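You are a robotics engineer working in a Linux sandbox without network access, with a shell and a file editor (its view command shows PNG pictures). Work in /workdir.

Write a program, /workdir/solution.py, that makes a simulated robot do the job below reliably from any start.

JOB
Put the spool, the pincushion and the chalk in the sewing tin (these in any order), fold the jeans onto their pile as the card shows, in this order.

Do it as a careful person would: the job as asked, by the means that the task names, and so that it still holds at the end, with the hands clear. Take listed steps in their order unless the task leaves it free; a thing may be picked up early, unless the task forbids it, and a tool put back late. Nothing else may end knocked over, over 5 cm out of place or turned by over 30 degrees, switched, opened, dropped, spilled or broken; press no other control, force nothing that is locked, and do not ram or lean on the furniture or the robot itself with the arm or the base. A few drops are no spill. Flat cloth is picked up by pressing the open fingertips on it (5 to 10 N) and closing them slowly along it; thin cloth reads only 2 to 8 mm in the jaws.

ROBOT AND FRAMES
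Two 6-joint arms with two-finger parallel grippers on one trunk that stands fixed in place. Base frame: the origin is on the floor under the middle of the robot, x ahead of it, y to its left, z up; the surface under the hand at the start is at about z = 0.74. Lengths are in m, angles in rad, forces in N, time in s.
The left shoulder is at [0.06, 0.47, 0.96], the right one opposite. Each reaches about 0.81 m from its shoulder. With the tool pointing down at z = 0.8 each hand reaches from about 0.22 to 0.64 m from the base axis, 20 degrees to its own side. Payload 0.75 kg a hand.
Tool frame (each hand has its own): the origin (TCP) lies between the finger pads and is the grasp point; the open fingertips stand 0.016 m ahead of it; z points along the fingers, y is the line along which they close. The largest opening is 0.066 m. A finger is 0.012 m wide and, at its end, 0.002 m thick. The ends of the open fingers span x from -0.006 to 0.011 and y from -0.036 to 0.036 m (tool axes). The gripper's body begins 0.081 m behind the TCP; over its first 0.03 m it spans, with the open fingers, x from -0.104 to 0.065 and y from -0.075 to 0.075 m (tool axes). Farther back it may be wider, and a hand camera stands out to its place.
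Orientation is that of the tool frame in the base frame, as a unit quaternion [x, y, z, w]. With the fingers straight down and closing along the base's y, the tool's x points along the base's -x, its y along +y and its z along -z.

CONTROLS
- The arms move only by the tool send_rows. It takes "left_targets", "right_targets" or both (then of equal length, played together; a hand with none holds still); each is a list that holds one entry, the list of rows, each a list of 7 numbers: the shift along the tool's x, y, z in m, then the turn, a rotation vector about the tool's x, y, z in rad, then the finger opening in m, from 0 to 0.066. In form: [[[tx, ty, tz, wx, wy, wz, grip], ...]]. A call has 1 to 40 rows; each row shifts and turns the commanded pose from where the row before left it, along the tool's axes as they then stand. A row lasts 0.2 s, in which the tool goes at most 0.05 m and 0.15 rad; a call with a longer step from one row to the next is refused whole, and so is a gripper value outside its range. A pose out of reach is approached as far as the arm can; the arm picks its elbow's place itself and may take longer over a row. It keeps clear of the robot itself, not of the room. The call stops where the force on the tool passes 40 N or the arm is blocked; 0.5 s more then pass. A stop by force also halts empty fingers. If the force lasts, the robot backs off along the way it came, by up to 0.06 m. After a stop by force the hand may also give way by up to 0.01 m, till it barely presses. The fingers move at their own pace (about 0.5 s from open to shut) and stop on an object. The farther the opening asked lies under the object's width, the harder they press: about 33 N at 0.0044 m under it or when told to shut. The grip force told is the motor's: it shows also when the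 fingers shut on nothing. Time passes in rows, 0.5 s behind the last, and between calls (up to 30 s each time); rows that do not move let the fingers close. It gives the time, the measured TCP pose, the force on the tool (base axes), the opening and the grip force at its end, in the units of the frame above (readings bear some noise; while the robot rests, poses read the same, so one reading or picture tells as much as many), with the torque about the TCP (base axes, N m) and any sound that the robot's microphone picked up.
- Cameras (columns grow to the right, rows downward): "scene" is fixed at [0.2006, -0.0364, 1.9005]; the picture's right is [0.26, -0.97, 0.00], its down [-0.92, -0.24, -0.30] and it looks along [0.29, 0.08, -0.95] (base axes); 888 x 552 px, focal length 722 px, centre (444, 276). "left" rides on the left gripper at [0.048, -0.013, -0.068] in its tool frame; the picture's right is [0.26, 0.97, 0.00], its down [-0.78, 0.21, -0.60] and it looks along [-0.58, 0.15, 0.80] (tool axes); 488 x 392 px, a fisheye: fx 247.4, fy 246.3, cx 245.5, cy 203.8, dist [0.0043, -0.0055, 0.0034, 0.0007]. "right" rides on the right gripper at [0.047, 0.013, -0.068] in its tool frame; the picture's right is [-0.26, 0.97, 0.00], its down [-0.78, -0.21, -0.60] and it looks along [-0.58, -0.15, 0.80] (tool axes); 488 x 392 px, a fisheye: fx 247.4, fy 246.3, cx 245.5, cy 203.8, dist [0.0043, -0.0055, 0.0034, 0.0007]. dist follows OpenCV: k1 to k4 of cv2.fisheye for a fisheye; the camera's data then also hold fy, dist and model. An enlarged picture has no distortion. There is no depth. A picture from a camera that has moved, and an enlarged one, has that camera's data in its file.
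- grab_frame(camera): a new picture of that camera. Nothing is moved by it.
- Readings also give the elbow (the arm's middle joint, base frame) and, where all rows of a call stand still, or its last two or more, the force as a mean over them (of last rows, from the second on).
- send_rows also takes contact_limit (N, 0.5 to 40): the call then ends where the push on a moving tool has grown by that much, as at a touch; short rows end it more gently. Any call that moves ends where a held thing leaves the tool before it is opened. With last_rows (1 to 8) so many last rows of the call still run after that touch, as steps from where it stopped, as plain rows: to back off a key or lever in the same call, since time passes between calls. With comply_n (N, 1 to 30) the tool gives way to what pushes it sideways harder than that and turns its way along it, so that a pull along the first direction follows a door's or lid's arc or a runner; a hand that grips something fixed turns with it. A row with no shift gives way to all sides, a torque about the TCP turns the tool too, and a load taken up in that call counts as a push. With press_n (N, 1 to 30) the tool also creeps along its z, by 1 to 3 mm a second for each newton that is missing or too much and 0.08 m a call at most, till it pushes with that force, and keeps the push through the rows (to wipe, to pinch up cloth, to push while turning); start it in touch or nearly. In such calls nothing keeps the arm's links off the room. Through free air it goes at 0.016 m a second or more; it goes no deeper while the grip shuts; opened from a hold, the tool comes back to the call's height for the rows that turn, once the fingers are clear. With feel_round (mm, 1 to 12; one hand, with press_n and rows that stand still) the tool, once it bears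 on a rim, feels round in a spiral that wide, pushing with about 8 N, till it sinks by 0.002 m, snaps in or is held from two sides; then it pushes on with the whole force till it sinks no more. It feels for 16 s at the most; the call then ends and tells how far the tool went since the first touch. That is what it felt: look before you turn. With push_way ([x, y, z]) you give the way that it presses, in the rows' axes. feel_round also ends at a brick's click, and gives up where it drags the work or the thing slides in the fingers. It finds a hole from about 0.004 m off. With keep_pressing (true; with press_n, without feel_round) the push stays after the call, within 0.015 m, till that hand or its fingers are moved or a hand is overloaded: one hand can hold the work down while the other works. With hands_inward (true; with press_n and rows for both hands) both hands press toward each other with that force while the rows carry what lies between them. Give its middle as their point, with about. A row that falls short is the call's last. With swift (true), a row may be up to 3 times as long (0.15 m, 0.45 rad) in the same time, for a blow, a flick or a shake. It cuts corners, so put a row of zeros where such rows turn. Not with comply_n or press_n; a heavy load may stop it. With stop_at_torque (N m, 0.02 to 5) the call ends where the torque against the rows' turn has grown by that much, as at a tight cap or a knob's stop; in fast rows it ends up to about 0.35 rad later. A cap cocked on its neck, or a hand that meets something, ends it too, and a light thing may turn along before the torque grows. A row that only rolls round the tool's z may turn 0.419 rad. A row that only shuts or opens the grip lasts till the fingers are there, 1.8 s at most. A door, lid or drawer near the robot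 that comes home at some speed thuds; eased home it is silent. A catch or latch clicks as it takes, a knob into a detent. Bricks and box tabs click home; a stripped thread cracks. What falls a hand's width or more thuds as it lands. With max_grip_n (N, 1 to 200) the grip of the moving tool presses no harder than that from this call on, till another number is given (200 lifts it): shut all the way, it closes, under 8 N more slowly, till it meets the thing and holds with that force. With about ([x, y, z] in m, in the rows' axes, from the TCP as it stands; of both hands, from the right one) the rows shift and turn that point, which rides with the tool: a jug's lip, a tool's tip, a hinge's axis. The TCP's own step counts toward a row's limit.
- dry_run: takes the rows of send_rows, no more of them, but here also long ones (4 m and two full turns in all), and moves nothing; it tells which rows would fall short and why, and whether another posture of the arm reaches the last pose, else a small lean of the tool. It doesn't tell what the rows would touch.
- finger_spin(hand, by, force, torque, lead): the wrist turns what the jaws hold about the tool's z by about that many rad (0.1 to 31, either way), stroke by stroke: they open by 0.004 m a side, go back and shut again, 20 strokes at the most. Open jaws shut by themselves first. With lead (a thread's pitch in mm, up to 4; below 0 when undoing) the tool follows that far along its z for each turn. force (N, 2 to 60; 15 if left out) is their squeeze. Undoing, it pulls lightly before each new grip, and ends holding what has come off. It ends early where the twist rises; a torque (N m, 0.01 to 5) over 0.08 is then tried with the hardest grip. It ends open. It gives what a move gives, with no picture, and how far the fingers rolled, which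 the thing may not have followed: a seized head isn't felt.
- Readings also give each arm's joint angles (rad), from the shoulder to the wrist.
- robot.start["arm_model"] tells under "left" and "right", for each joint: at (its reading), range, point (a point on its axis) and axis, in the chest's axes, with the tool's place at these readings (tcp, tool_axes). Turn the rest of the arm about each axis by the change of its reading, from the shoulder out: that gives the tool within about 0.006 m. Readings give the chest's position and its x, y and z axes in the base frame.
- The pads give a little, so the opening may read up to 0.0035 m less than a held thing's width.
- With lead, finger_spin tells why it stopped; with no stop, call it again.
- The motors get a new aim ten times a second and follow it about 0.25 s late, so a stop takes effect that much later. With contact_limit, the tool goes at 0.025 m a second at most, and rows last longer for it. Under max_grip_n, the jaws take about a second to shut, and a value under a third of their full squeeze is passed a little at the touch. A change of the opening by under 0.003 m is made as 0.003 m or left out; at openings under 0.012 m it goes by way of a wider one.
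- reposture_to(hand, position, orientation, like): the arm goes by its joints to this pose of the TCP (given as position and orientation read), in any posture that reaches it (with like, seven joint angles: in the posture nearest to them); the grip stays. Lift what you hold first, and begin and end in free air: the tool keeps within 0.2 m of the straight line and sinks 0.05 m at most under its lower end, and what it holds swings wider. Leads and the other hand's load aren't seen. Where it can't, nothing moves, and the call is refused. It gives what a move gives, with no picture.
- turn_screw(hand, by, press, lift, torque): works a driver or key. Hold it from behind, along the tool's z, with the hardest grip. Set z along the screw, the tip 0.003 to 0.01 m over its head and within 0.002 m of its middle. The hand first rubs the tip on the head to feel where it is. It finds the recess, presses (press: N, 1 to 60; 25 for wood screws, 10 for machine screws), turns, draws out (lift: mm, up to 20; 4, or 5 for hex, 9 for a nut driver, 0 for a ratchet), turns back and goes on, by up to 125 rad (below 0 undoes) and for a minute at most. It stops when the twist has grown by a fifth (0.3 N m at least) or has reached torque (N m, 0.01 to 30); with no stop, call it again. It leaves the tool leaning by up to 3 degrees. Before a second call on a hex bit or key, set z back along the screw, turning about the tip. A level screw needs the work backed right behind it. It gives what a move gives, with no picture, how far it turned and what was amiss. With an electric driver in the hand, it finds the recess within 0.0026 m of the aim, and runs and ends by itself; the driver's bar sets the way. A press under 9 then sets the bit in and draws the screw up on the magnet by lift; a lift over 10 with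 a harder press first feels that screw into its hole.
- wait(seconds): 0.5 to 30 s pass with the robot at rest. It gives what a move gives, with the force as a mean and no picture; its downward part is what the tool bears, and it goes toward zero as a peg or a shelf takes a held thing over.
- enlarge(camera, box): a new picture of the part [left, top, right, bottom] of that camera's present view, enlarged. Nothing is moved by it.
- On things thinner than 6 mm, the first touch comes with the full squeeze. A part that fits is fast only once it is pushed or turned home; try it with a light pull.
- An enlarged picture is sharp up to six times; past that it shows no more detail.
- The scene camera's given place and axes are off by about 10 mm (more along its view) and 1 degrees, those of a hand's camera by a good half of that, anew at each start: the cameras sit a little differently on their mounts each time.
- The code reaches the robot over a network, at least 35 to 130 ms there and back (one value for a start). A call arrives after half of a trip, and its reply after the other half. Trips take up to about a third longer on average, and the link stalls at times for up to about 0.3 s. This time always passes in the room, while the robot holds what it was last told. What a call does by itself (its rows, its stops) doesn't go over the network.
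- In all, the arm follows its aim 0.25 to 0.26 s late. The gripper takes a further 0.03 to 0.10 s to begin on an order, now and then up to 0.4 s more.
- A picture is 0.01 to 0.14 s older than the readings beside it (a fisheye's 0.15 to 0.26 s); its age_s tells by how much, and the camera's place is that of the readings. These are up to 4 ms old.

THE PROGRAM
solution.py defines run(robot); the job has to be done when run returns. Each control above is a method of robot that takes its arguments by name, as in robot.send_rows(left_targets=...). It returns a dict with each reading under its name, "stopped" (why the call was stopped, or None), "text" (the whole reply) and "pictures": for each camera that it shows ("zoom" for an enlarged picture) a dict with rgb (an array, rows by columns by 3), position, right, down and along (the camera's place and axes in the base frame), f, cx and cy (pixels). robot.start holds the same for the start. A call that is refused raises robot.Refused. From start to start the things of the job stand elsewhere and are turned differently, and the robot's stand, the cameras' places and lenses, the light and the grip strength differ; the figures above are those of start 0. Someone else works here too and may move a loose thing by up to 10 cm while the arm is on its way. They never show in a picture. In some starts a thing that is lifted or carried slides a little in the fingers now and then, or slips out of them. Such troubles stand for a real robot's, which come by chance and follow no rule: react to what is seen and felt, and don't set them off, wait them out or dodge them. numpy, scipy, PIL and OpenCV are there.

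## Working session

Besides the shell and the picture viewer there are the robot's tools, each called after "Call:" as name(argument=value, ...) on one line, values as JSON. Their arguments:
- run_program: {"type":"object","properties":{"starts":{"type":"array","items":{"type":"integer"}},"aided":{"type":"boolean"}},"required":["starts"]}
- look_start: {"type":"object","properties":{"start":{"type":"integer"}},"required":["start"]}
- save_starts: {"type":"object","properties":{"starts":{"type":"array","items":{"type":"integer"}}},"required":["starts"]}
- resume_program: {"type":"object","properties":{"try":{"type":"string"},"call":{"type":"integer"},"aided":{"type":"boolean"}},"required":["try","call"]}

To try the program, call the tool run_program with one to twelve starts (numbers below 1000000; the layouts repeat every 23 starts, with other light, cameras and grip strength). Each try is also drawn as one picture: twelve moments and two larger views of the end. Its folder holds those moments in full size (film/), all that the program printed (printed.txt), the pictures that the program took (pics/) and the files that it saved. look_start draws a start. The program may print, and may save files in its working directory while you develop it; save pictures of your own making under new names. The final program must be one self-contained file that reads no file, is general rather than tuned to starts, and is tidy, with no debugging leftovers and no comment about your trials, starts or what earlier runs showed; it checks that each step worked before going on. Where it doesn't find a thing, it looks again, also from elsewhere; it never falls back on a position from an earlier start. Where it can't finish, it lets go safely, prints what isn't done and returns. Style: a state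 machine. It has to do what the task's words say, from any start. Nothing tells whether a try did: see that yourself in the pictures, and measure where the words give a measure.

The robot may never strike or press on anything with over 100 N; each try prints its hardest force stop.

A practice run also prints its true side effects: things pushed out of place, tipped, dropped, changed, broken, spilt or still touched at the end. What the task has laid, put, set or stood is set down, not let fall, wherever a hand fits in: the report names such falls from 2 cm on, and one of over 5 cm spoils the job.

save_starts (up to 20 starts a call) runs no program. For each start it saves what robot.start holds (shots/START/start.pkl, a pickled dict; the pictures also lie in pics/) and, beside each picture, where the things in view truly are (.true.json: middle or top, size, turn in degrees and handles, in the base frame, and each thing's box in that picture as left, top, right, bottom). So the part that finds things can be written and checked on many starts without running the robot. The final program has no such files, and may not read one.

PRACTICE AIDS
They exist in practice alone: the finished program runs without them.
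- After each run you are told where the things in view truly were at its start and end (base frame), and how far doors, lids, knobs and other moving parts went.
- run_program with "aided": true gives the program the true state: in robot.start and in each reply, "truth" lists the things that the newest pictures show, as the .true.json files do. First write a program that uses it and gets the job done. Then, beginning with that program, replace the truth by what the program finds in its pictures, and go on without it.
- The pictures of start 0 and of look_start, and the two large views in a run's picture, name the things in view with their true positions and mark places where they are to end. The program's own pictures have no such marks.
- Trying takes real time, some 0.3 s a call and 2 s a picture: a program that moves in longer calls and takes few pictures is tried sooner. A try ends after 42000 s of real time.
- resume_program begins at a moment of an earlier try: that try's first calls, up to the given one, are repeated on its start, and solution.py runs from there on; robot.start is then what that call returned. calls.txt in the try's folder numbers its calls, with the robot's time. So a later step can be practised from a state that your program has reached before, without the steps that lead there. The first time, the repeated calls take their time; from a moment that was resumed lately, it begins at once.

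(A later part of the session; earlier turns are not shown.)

View /workdir/tmp/t.png

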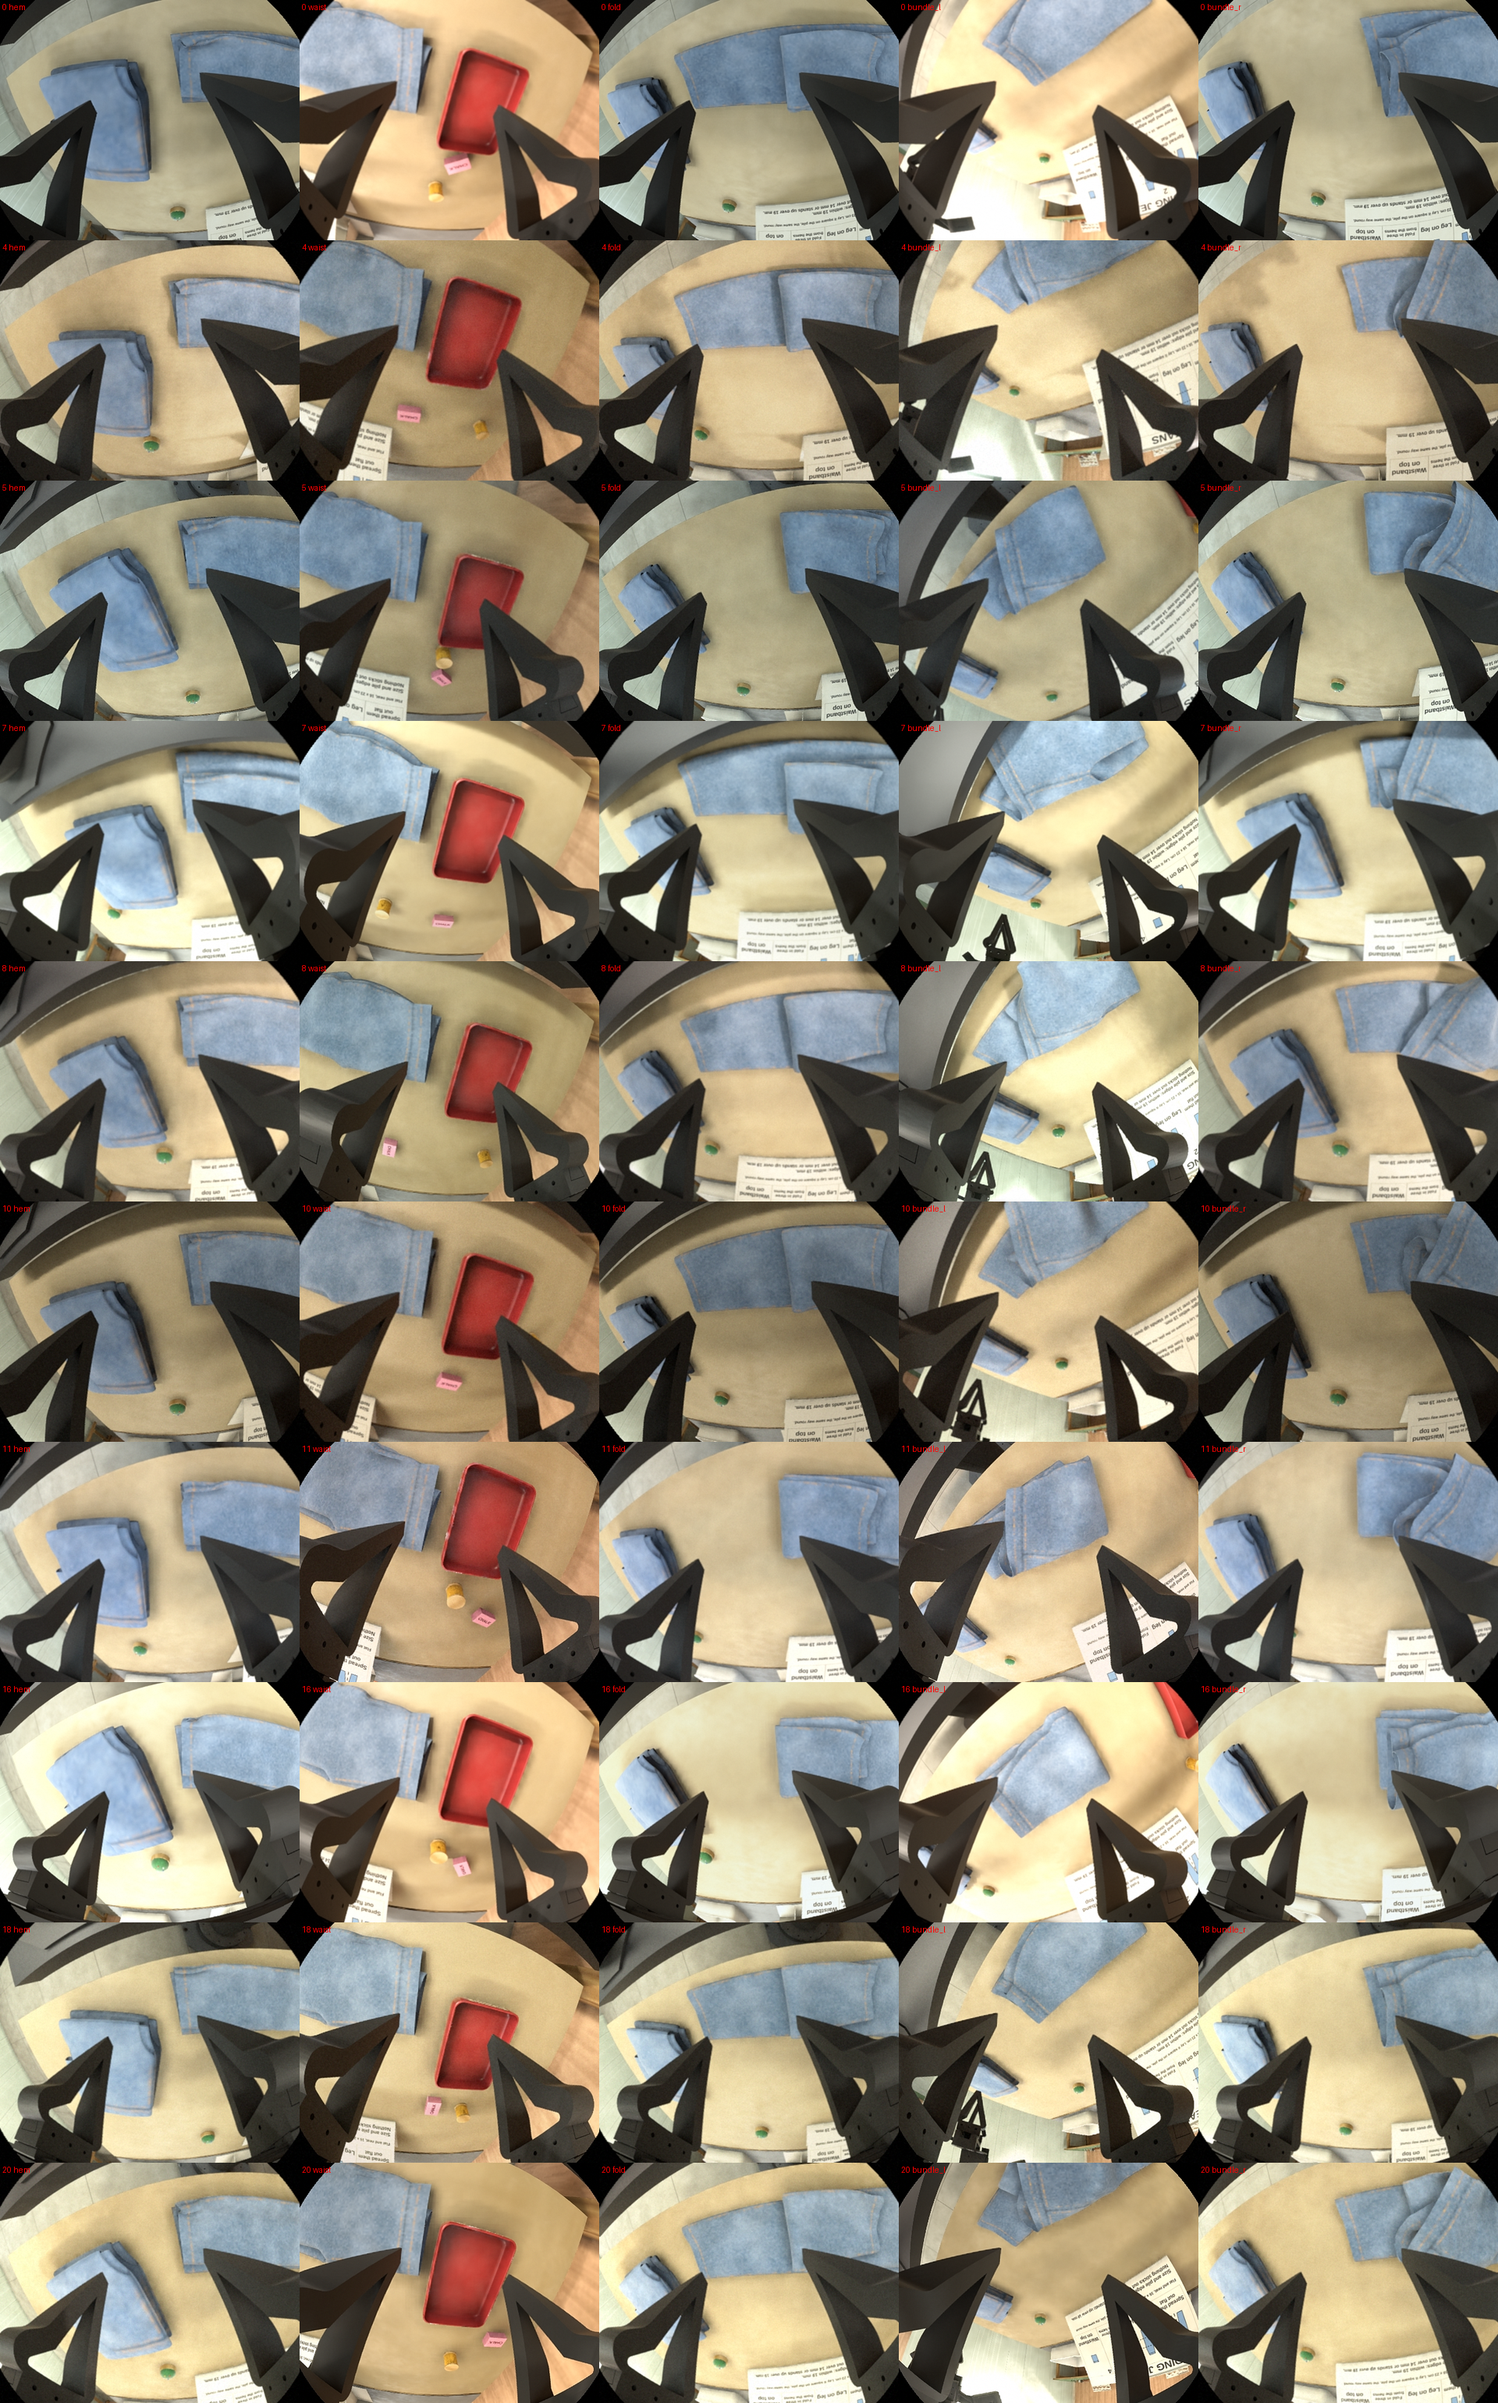

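```bash
cd /workdir && cat build.py && wc -l dev/*.py && cat dev/p1_base.py
```

```text
"""usage: build.py exp.py start,start,...  (concatenates the dev parts into solution.py)"""
import sys, pickle, glob, numpy as np
keys={}
for i,n in enumerate(sys.argv[2].split(',')):
    s=pickle.load(open(f'shots/{n}/start.pkl','rb')); keys[tuple(float(x) for x in np.round(s['pictures']['scene']['position'],2))]=i
src=''.join(open(f).read() for f in sorted(glob.glob('dev/p[0-9]*.py')))+open('dev/dbg.py').read()+f'KEYS={keys}\n'+''.join(open('dev/'+f).read() for f in sys.argv[1].split('+'))
compile(src,'solution.py','exec'); open('solution.py','w').write(src)
   73 dev/core0.py
   55 dev/dbg.py
   25 dev/e1.py
   21 dev/e2.py
   26 dev/e2b.py
   42 dev/e3.py
   60 dev/e4.py
   19 dev/e5.py
  125 dev/e6.py
  441 dev/p1_base.py
  133 dev/p2_motion.py
   43 dev/p3_cloth.py
   53 dev/vis0.py
 1116 total
"""Stow the sewing things in their tin, then fold the jeans onto their pile.

The job runs as a state machine (see Job). The arms first calibrate themselves on the outline of
the spread jeans; from then on all places are in the frame that this calibration gives, in metres.
"""
import cv2
import numpy as np
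from scipy import ndimage
from scipy.optimize import least_squares
from scipy.spatial.transform import Rotation

# ---------------------------------------------------------------- the robot and the things

SIDES = ("left", "right")
OUTWARD = {"left": 1.0, "right": -1.0}
TABLE = 0.74
OPEN = 0.066
TIP = np.array([0.0025, 0.0, 0.016])         # middle between the fingertips, in the tool frame
TIP_CORNERS = np.array([[0.008, -0.0338, 0.016], [0.008, 0.0338, 0.016]])
UPPER_ARM, FOREARM, HAND = np.array([0.06, 0.0, 0.3]), 0.3, 0.1997
UP = np.array([0.0, 0.0, 1.0])

# One half of the spread jeans: u across from the centre line, v along from the hems.
HALF = np.array([
    (0.0, 0.4765), (0.0105, 0.4695), (0.0185, 0.4565), (0.023, 0.4315), (0.0315, 0.3855),
    (0.039, 0.3435), (0.0485, 0.29), (0.0575, 0.224), (0.0665, 0.15), (0.0745, 0.085),
    (0.0825, 0.0), (0.188, 0.0), (0.187, 0.05), (0.1835, 0.115), (0.1795, 0.2), (0.178, 0.255),
    (0.1795, 0.32), (0.182, 0.37), (0.1825, 0.4565), (0.1785, 0.4665), (0.1685, 0.48),
    (0.1685, 0.4955), (0.1585, 0.5395), (0.152, 0.5595), (0.138, 0.5935), (0.127, 0.614),
    (0.125, 0.6255), (0.1255, 0.644), (0.0, 0.644)])
SPREAD = np.vstack([HALF, HALF[-2:0:-1] * [-1, 1]])
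LENGTH = 0.644
CLOTH_MIDDLE, CLOTH_EDGE_RADIUS = TABLE + 0.0045, 0.0035


class Failed(Exception):
    """A step that did not work and cannot be made good."""


# ---------------------------------------------------------------- geometry

def turn(vector):
    return cv2.Rodrigues(np.asarray(vector, float))[0]


def turn_between(a, b):
    """The rotation vector, in the axes of a, that takes a to b."""
    return Rotation.from_matrix(a.T @ b).as_rotvec()


def about_y(angle):
    c, s = np.cos(angle), np.sin(angle)
    return np.array([[c, 0, s], [0, 1, 0], [-s, 0, c]])


def about_z(angle):
    c, s = np.cos(angle), np.sin(angle)
    return np.array([[c, -s, 0], [s, c, 0], [0, 0, 1]])


def unit(vector):
    return vector / (np.linalg.norm(vector, axis=-1, keepdims=True) + 1e-12)


def heading(vector):
    return float(np.degrees(np.arctan2(vector[1], vector[0])))


def direction(degrees):
    return np.array([np.cos(np.radians(degrees)), np.sin(np.radians(degrees))])


def wrap(degrees, period=360.0):
    return (degrees + period / 2) % period - period / 2


def at_height(xy, z):
    xy = np.asarray(xy, float)[..., :2]
    return np.concatenate([xy, np.full_like(xy[..., :1], z)], -1)


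def leaning(lean, toward):
    x, y = direction(toward)
    return turn(np.radians(lean) * np.array([y, -x, 0.0]))


def pointing_down(yaw=0.0, lean=0.0, toward=0.0):
    """Tool axes with the camera looking along `yaw` and the fingers leaning along `toward`."""
    return leaning(lean, toward) @ about_z(np.radians(yaw)) @ np.diag([-1.0, 1.0, -1.0])


class Frame:
    """Flat coordinates on the table: an origin and the heading of the first axis."""

    def __init__(self, origin, yaw):
        self.origin, self.yaw = np.array(origin[:2], float), float(yaw)
        self.axes = about_z(np.radians(yaw))[:2, :2]

    def out(self, local):
        return np.asarray(local, float) @ self.axes.T + self.origin

    def into(self, world):
        return (np.asarray(world, float)[..., :2] - self.origin) @ self.axes


def nearest_on_outline(outline, points, normals):
    """Foot, outward normal and distance of the nearest side that faces the same way as each point."""
    sides = np.roll(outline, -1, 0) - outline
    facing = unit(sides[:, ::-1] * [1, -1])
    share = np.clip(((points[:, None] - outline) * sides).sum(-1) / (sides ** 2).sum(1), 0, 1)
    feet = outline + share[..., None] * sides
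    distance = np.linalg.norm(points[:, None] - feet, axis=-1) + (normals @ facing.T < 0.6)
    side, index = distance.argmin(1), np.arange(len(points))
    return feet[index, side], facing[side], distance[index, side]


# ---------------------------------------------------------------- pictures

class View:
    """A picture with its lens and its place."""

    def __init__(self, picture):
        self.rgb = np.asarray(picture["rgb"])
        self.place = np.array(picture["position"], float)
        u, _, vt = np.linalg.svd(np.array([picture[k] for k in ("right", "down", "along")], float).T)
        self.axes = u @ vt
        self.focal = np.array([picture["f"], picture.get("fy", picture["f"])], float)
        self.centre = np.array([picture["cx"], picture["cy"]], float) - 0.5
        self.fisheye = picture["dist"] if picture.get("model") == "fisheye" else None
        self.smooth = cv2.GaussianBlur(self.rgb.astype(np.float32), (0, 0), 0.8)
        red, _, blue = np.moveaxis(self.smooth, -1, 0)
        self.blueness = (blue - red) / (blue + red + 30)
        self.light = self.smooth.mean(-1)
        self.clear = np.ones(self.light.shape, bool)
        self.joints = None

    def _stretch(self, angle):
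        return 1 + sum(k * angle ** (2 * i + 2) for i, k in enumerate(self.fisheye))

    def rays(self, pixels):
        """Unit rays in the camera's own axes."""
        flat = (np.asarray(pixels, float) - self.centre) / self.focal
        if self.fisheye is None:
            return unit(np.concatenate([flat, np.ones_like(flat[..., :1])], -1))
        radius = angle = np.linalg.norm(flat, axis=-1, keepdims=True) + 1e-12
        for _ in range(3):
            angle = radius / self._stretch(angle)
        return np.concatenate([flat / radius * np.sin(angle), np.cos(angle)], -1)

    def pixels(self, rays):
        if self.fisheye is None:
            return rays[..., :2] / np.maximum(rays[..., 2:], 1e-3) * self.focal + self.centre
        radius = np.linalg.norm(rays[..., :2], axis=-1, keepdims=True) + 1e-12
        angle = np.minimum(np.arctan2(radius, rays[..., 2:]), 1.6)
        return rays[..., :2] / radius * angle * self._stretch(angle) * self.focal + self.centre

    def project(self, points):
        return self.pixels((np.asarray(points, float) - self.place) @ self.axes)

    def onto(self, pixels, z):
        """Where the pixels' rays meet the level z."""
        return meet_level(self.place, self.rays(pixels) @ self.axes.T, z)

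    def sample(self, image, pixels, outside=0.0):
        where = [pixels[..., 1], pixels[..., 0]]
        return ndimage.map_coordinates(np.asarray(image, np.float32), where, order=1, cval=outside)

    def cloth_edges(self, count=260):
        """Pixels where denim meets the bare table, and the way out of the denim at each."""
        contours = cv2.findContours((self.blueness > 0).astype(np.uint8), cv2.RETR_LIST,
                                    cv2.CHAIN_APPROX_NONE)[0]
        pixels = np.concatenate([np.zeros((0, 2))] + [c[::2, 0] for c in contours if len(c) > 40])
        slope_y, slope_x = np.gradient(cv2.GaussianBlur(self.blueness, (0, 0), 1.5))
        normals = -unit(np.stack([self.sample(slope_x, pixels), self.sample(slope_y, pixels)], -1))
        across = pixels[:, None] + np.arange(-5, 5.1, 0.5)[:, None] * normals[:, None]
        profile = self.sample(self.blueness, across)
        inner, outer = profile[:, :3].mean(1), profile[:, -3:].mean(1)
        good = (inner > 0.04) & (outer < -0.04) & (inner - outer > 0.12)
        good &= self.sample(self.light * self.clear, across).min(1, initial=255) > 35
        share = np.clip((profile - outer[:, None]) / (inner - outer + 1e-6)[:, None], 0, 1)
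        pixels = pixels + (share.sum(1) * 0.5 - 5.25)[:, None] * normals
        keep = np.flatnonzero(good)[::max(1, round(good.sum() / count))]
        return pixels[keep], normals[keep]


def meet_level(place, rays, z):
    return place[:2] + rays[..., :2] * (z - place[2]) / np.minimum(rays[..., 2:], -1e-3)


class Edges:
    """The denim's edges in one view, kept as rays so that the view's place can be refined."""

    def __init__(self, view, count=260):
        pixels, normals = view.cloth_edges(count)
        self.view = view
        self.rays = view.rays(pixels)
        self.beside = view.rays(pixels + 2 * normals[:, ::-1] * [1, -1])

    def on_level(self, place, axes, z):
        """Points, outward normals, the outline's bulge seen at this slant, and the error expected."""
        rays = self.rays @ axes.T
        points = meet_level(place, rays, z)
        normals = unit(meet_level(place, self.beside @ axes.T, z) - points)[:, ::-1] * [1, -1]
        steep = np.maximum(-rays[:, 2], 0.05)
        slant = np.abs((normals * rays[:, :2]).sum(1)) / steep
        bulge = CLOTH_EDGE_RADIUS * (np.hypot(1, slant) - 1)
        pixel = (place[2] - z) / steep / self.view.focal[0]
        error = 0.0005 + 0.7 * pixel * np.hypot(1, slant) + 0.001 * slant + (steep < 0.33)
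        return points - normals * bulge[:, None], normals, error


# ---------------------------------------------------------------- an arm and its calibration

class Arm:
    """Kinematics of one arm: as its motors read it, and as it truly stands."""

    # joint offsets, base shift, base tilt, tool shift, camera shift, camera turn
    SPREAD_OF_ERRORS = np.repeat([0.025, 0.003, 0.005, 0.003, 0.0055, 0.009], [6, 3, 2, 3, 3, 3])
    FRICTION = np.array([0.002, 0.012, 0.0085, 0.0, 0.0037, 0.0])   # how far a moving joint trails
    SOFTNESS = 0.0085                                               # of shoulder and elbow, rad per N m

    def __init__(self, side, start):
        self.side = side
        self.shoulder = np.array([0.06, 0.47 * OUTWARD[side], 0.96])
        self.errors = np.zeros(len(self.SPREAD_OF_ERRORS))
        self.grip = OPEN
        self.lag = np.zeros(6)
        self.fingers = None
        place, axes = self.forward(self.joints(start))
        view = View(start["pictures"][side])
        self.mount = axes.T @ (view.place - place), axes.T @ view.axes

    def joints(self, reply):
        mirror = -OUTWARD[self.side]
        return np.array(reply[self.side + "_joint angles"])[[0, 1, 3, 4, 5, 6]] * [mirror, 1, 1, mirror, 1, mirror]

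    def forward(self, joints):
        axes = about_z(joints[0]) @ about_y(joints[1])
        place = self.shoulder + axes @ UPPER_ARM
        axes = axes @ about_y(joints[2])
        place = place + FOREARM * axes[:, 2]
        axes = axes @ about_z(joints[3]) @ about_y(joints[4]) @ about_z(joints[5])
        return place + HAND * axes[:, 2], axes

    def inverse(self, place, axes):
        wrist = place - HAND * axes[:, 2] - self.shoulder
        upper, crook = np.linalg.norm(UPPER_ARM), np.arctan2(UPPER_ARM[0], UPPER_ARM[2])
        bend = np.arccos(np.clip((wrist @ wrist - upper ** 2 - FOREARM ** 2) / (2 * upper * FOREARM), -1, 1))
        swing = np.arctan2(wrist[1], wrist[0])
        raise_ = (np.arctan2(np.hypot(*wrist[:2]), wrist[2]) - crook
                  - np.arctan2(FOREARM * np.sin(bend), upper + FOREARM * np.cos(bend)))
        rest = (about_z(swing) @ about_y(raise_ + bend + crook)).T @ axes
        return np.array([swing, raise_, bend + crook, np.arctan2(rest[1, 2], rest[0, 2]),
                         np.arccos(np.clip(rest[2, 2], -1, 1)), np.arctan2(rest[2, 1], -rest[2, 0])])

    def feel_lag(self, reply):
        """Learn from the force reading how far shoulder and elbow stand from their aims."""
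        joints = self.joints(reply)
        place, axes = self.forward(joints)
        wrist, plane = place - HAND * axes[:, 2] - self.shoulder, about_z(joints[0])
        levers = np.array([wrist, wrist - plane @ about_y(joints[1]) @ UPPER_ARM])
        self.lag[1:3] = self.SOFTNESS * np.cross(levers, reply[self.side + "_ft_force"]) @ plane[:, 1]

    def aim(self, joints):
        """The pose that the motors are told, for the arm to sag and trail onto these readings."""
        forearm = np.sin(joints[1] + joints[2])
        sag = [0, 0.011 * (np.sin(joints[1] + 0.2) + forearm), 0.006 * forearm, 0, 0, 0]
        return self.forward(joints - sag - self.lag)

    def _base(self, errors):
        return turn([errors[9], errors[10], 0.0])

    def tool(self, joints, errors=None):
        """The true pose of the TCP at these readings."""
        errors = self.errors if errors is None else errors
        place, axes = self.forward(joints + errors[:6])
        base = self._base(errors)
        return self.shoulder + errors[6:9] + base @ (place + axes @ errors[11:14] - self.shoulder), base @ axes

    def camera_on_tool(self, errors):
        return self.mount[0] + errors[14:17], turn(errors[17:20]) @ self.mount[1]

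    def camera(self, joints, errors=None):
        errors = self.errors if errors is None else errors
        place, axes = self.tool(joints, errors)
        shift, turned = self.camera_on_tool(errors)
        return place + axes @ shift, axes @ turned

    def readings_for(self, tip, axes):
        """The joint readings at which the fingertips truly have this pose."""
        base = self._base(self.errors)
        place = self.shoulder + base.T @ (tip - axes @ (TIP + self.errors[11:14]) - self.shoulder - self.errors[6:9])
        return self.inverse(place, base.T @ axes) - self.errors[:6]

    def reaches(self, tip, axes):
        joints = self.readings_for(tip, axes)
        return joints[1] < 1.17 and joints[2] > 0.48 and joints[4] < 2.12

    def outward(self, point):
        return heading(np.asarray(point)[:2] - self.shoulder[:2])

    def within_reach(self, tip, axes, most=60):
        """These axes, leaned away from the shoulder by as little as the reach needs."""
        for lean in np.arange(0, most, 1.0):
            leaned = leaning(lean, self.outward(tip)) @ axes
            if self.reaches(tip, leaned):
                return leaned
        raise Failed(f"a place is out of the {self.side} arm's reach")

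    def find_fingers(self, views):
        """Mask the open fingers, the dark parts common to all views; give their tips' corners."""
        light = np.median([view.light for view in views], 0)
        probe = views[0]
        seen = lambda point: probe.pixels((np.asarray(point) - self.mount[0]) @ self.mount[1])
        corners, levels = [], []
        for corner in TIP_CORNERS:
            aim, root = seen(corner), seen([0.005, corner[1] * 1.25, -0.012]).astype(int)
            way = unit(aim - seen([0.004, corner[1] * 1.15, 0.004]))
            left, top = aim.astype(int) - 50
            window = light[top:top + 100, left:left + 100]
            dark = np.percentile(light[root[1] - 12:root[1] + 13, root[0] - 12:root[0] + 13], 60)
            levels.append((min(dark, np.percentile(window, 8) * 1.5 + 10) + np.percentile(window, 70)) / 2)
            labels = ndimage.label(window < levels[-1])[0]
            sizes = np.bincount(labels.ravel())[1:]
            if not len(sizes):
                raise Failed(f"the {self.side} camera does not show its fingers")
            points = np.argwhere(labels == sizes.argmax() + 1)[:, ::-1]
            reach = points @ way
            corners.append(points[reach > reach.max() - 0.8].mean(0) + [left, top])
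        self.fingers = ndimage.binary_dilation(ndimage.binary_opening(light < min(levels), iterations=2), iterations=3)
        return probe.rays(np.array(corners))


def place_outline(outline, points, normals, centres, yaws):
    """Among the given poses, the frame in which the outline lies on most of the edge points."""
    cell, corner = 0.004, outline.min(0) - 0.06
    shape = np.ceil((outline.max(0) + 0.06 - corner) / cell).astype(int)
    grid = corner + cell * (np.indices(shape).reshape(2, -1).T + 0.5)
    fit = np.array([np.clip(1 - nearest_on_outline(outline, grid, np.tile(direction(45 * k), (len(grid), 1)))[2] / 0.03, 0, 1)
                    for k in range(8)]).reshape(8, *shape)
    middle = (outline.min(0) + outline.max(0)) / 2
    best = (-1.0, None)
    for yaw in yaws:
        axes = Frame((0, 0), yaw).axes
        local = normals @ axes
        sector = np.round(np.arctan2(local[:, 1], local[:, 0]) / (np.pi / 4)).astype(int) % 8
        cells = (((points - centres[:, None]) @ axes + middle - corner) / cell).astype(int)
        score = fit[sector, np.clip(cells[..., 0], 0, shape[0] - 1), np.clip(cells[..., 1], 0, shape[1] - 1)].sum(1)
        if score.max() > best[0]:
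            best = score.max(), Frame(centres[score.argmax()] - axes @ middle, yaw)
    return best[1]


def solve(misfits, values, associate, gates):
    """Robust Gauss-Newton: `associate` pairs the edges anew within each gate, `misfits` weighs them."""
    for gate in gates:
        pairs = associate(values, gate)
        base, robust = misfits(values, pairs)
        slopes = np.array([(misfits(values + 1e-5 * step, pairs)[0] - base) / 1e-5 for step in np.eye(len(values))]).T
        change = np.zeros(len(values))
        for _ in range(4):
            weight = np.where(robust, (1 + ((base + slopes @ change) / (gate * 150)) ** 2) ** -0.5, 1.0)
            change = -np.linalg.lstsq(slopes * weight[:, None], base * weight, rcond=None)[0]
        values = values + change
    return values, associate(values, gates[-1])


def pair_edges(edges, place, axes, jeans, gate):
    points, normals, error = edges.on_level(place, axes, CLOTH_MIDDLE)
    feet, facing, distance = nearest_on_outline(SPREAD, jeans.into(points), normals @ jeans.axes)
    near = (distance < gate + 2 * error) & (error < 0.01)
    bulge = points - meet_level(place, edges.rays @ axes.T, CLOTH_MIDDLE)
    return edges.rays[near], (feet - bulge @ jeans.axes)[near], facing[near], 2.5 * error[near]


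def edge_misfits(pairs, place, axes, jeans):
    rays, feet, facing, error = pairs
    return ((jeans.into(meet_level(place, rays @ axes.T, CLOTH_MIDDLE)) - feet) * facing).sum(1) / error


GATES = (0.045, 0.035, 0.025, 0.018, 0.012, 0.008, 0.005, 0.004, 0.003)


def calibrate_arms(arms, views):
    """Fit both arms' errors and the jeans' frame to the views; give the frame and the share that fits."""
    corners = {arm.side: arm.find_fingers(views[arm.side]) for arm in arms}
    for arm in arms:
        for view in views[arm.side]:
            view.clear = ~arm.fingers
    edges = [(k, Edges(view)) for k, arm in enumerate(arms) for view in views[arm.side]]
    seen = [e.on_level(*arms[k].camera(e.view.joints, 0 * arms[k].errors), CLOTH_MIDDLE) for k, e in edges]
    points, normals, error = (np.concatenate(part) for part in zip(*seen))
    sure = np.flatnonzero(error < 0.006)
    if len(sure) < 400:
        return None, 0.0
    sure = sure[::len(sure) // 400]
    centres = np.mgrid[0.28:0.62:0.012, -0.22:0.22:0.012].reshape(2, -1).T
    rough = place_outline(SPREAD, points[sure], normals[sure], centres, np.arange(-30, 31, 3))
    spread = Arm.SPREAD_OF_ERRORS

    def unpack(values):
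        return values[:-3].reshape(2, -1), Frame(values[-3:-1], np.degrees(values[-1]))

    def associate(values, gate):
        errors, jeans = unpack(values)
        return [pair_edges(e, *arms[k].camera(e.view.joints, errors[k]), jeans, gate) for k, e in edges]

    def misfits(values, pairs):
        errors, jeans = unpack(values)
        parts = [edge_misfits(p, *arms[k].camera(e.view.joints, errors[k]), jeans) for (k, e), p in zip(edges, pairs)]
        loose = sum(map(len, parts))
        for arm, error in zip(arms, errors):
            shift, axes = arm.camera_on_tool(error)
            parts += [(unit((TIP_CORNERS - shift) @ axes) - corners[arm.side]).ravel() / 0.004, error / spread]
        parts = np.concatenate(parts)
        return parts, np.arange(len(parts)) < loose

    values = np.r_[np.zeros(2 * len(spread)), rough.origin, np.radians(rough.yaw)]
    values, pairs = solve(misfits, values, associate, GATES)
    errors, jeans = unpack(values)
    shares = []
    for k, arm in enumerate(arms):
        arm.errors = errors[k]
        for view in views[arm.side]:
            view.place, view.axes = arm.camera(view.joints)
        own = [(e, p) for (j, e), p in zip(edges, pairs) if j == k]
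        shares.append(sum(len(p[0]) for _, p in own) / max(1, sum(len(e.rays) for e, _ in own)))
    return jeans, min(shares)


def calibrate_scene(view, jeans):
    """The fixed camera's true place and axes, or None if it sees too little of the jeans."""
    edges = Edges(view, 700)
    pose = lambda values: (view.place + values[:3], turn(values[3:]) @ view.axes)

    def misfits(values, pairs):
        parts = np.r_[edge_misfits(pairs, *pose(values), jeans), values / np.repeat([0.012, 0.018], 3)]
        return parts, np.arange(len(parts)) < len(parts) - 6

    values, pairs = solve(misfits, np.zeros(6), lambda v, gate: pair_edges(edges, *pose(v), jeans, gate), GATES)
    return pose(values) if len(pairs[0]) > 150 else None
```

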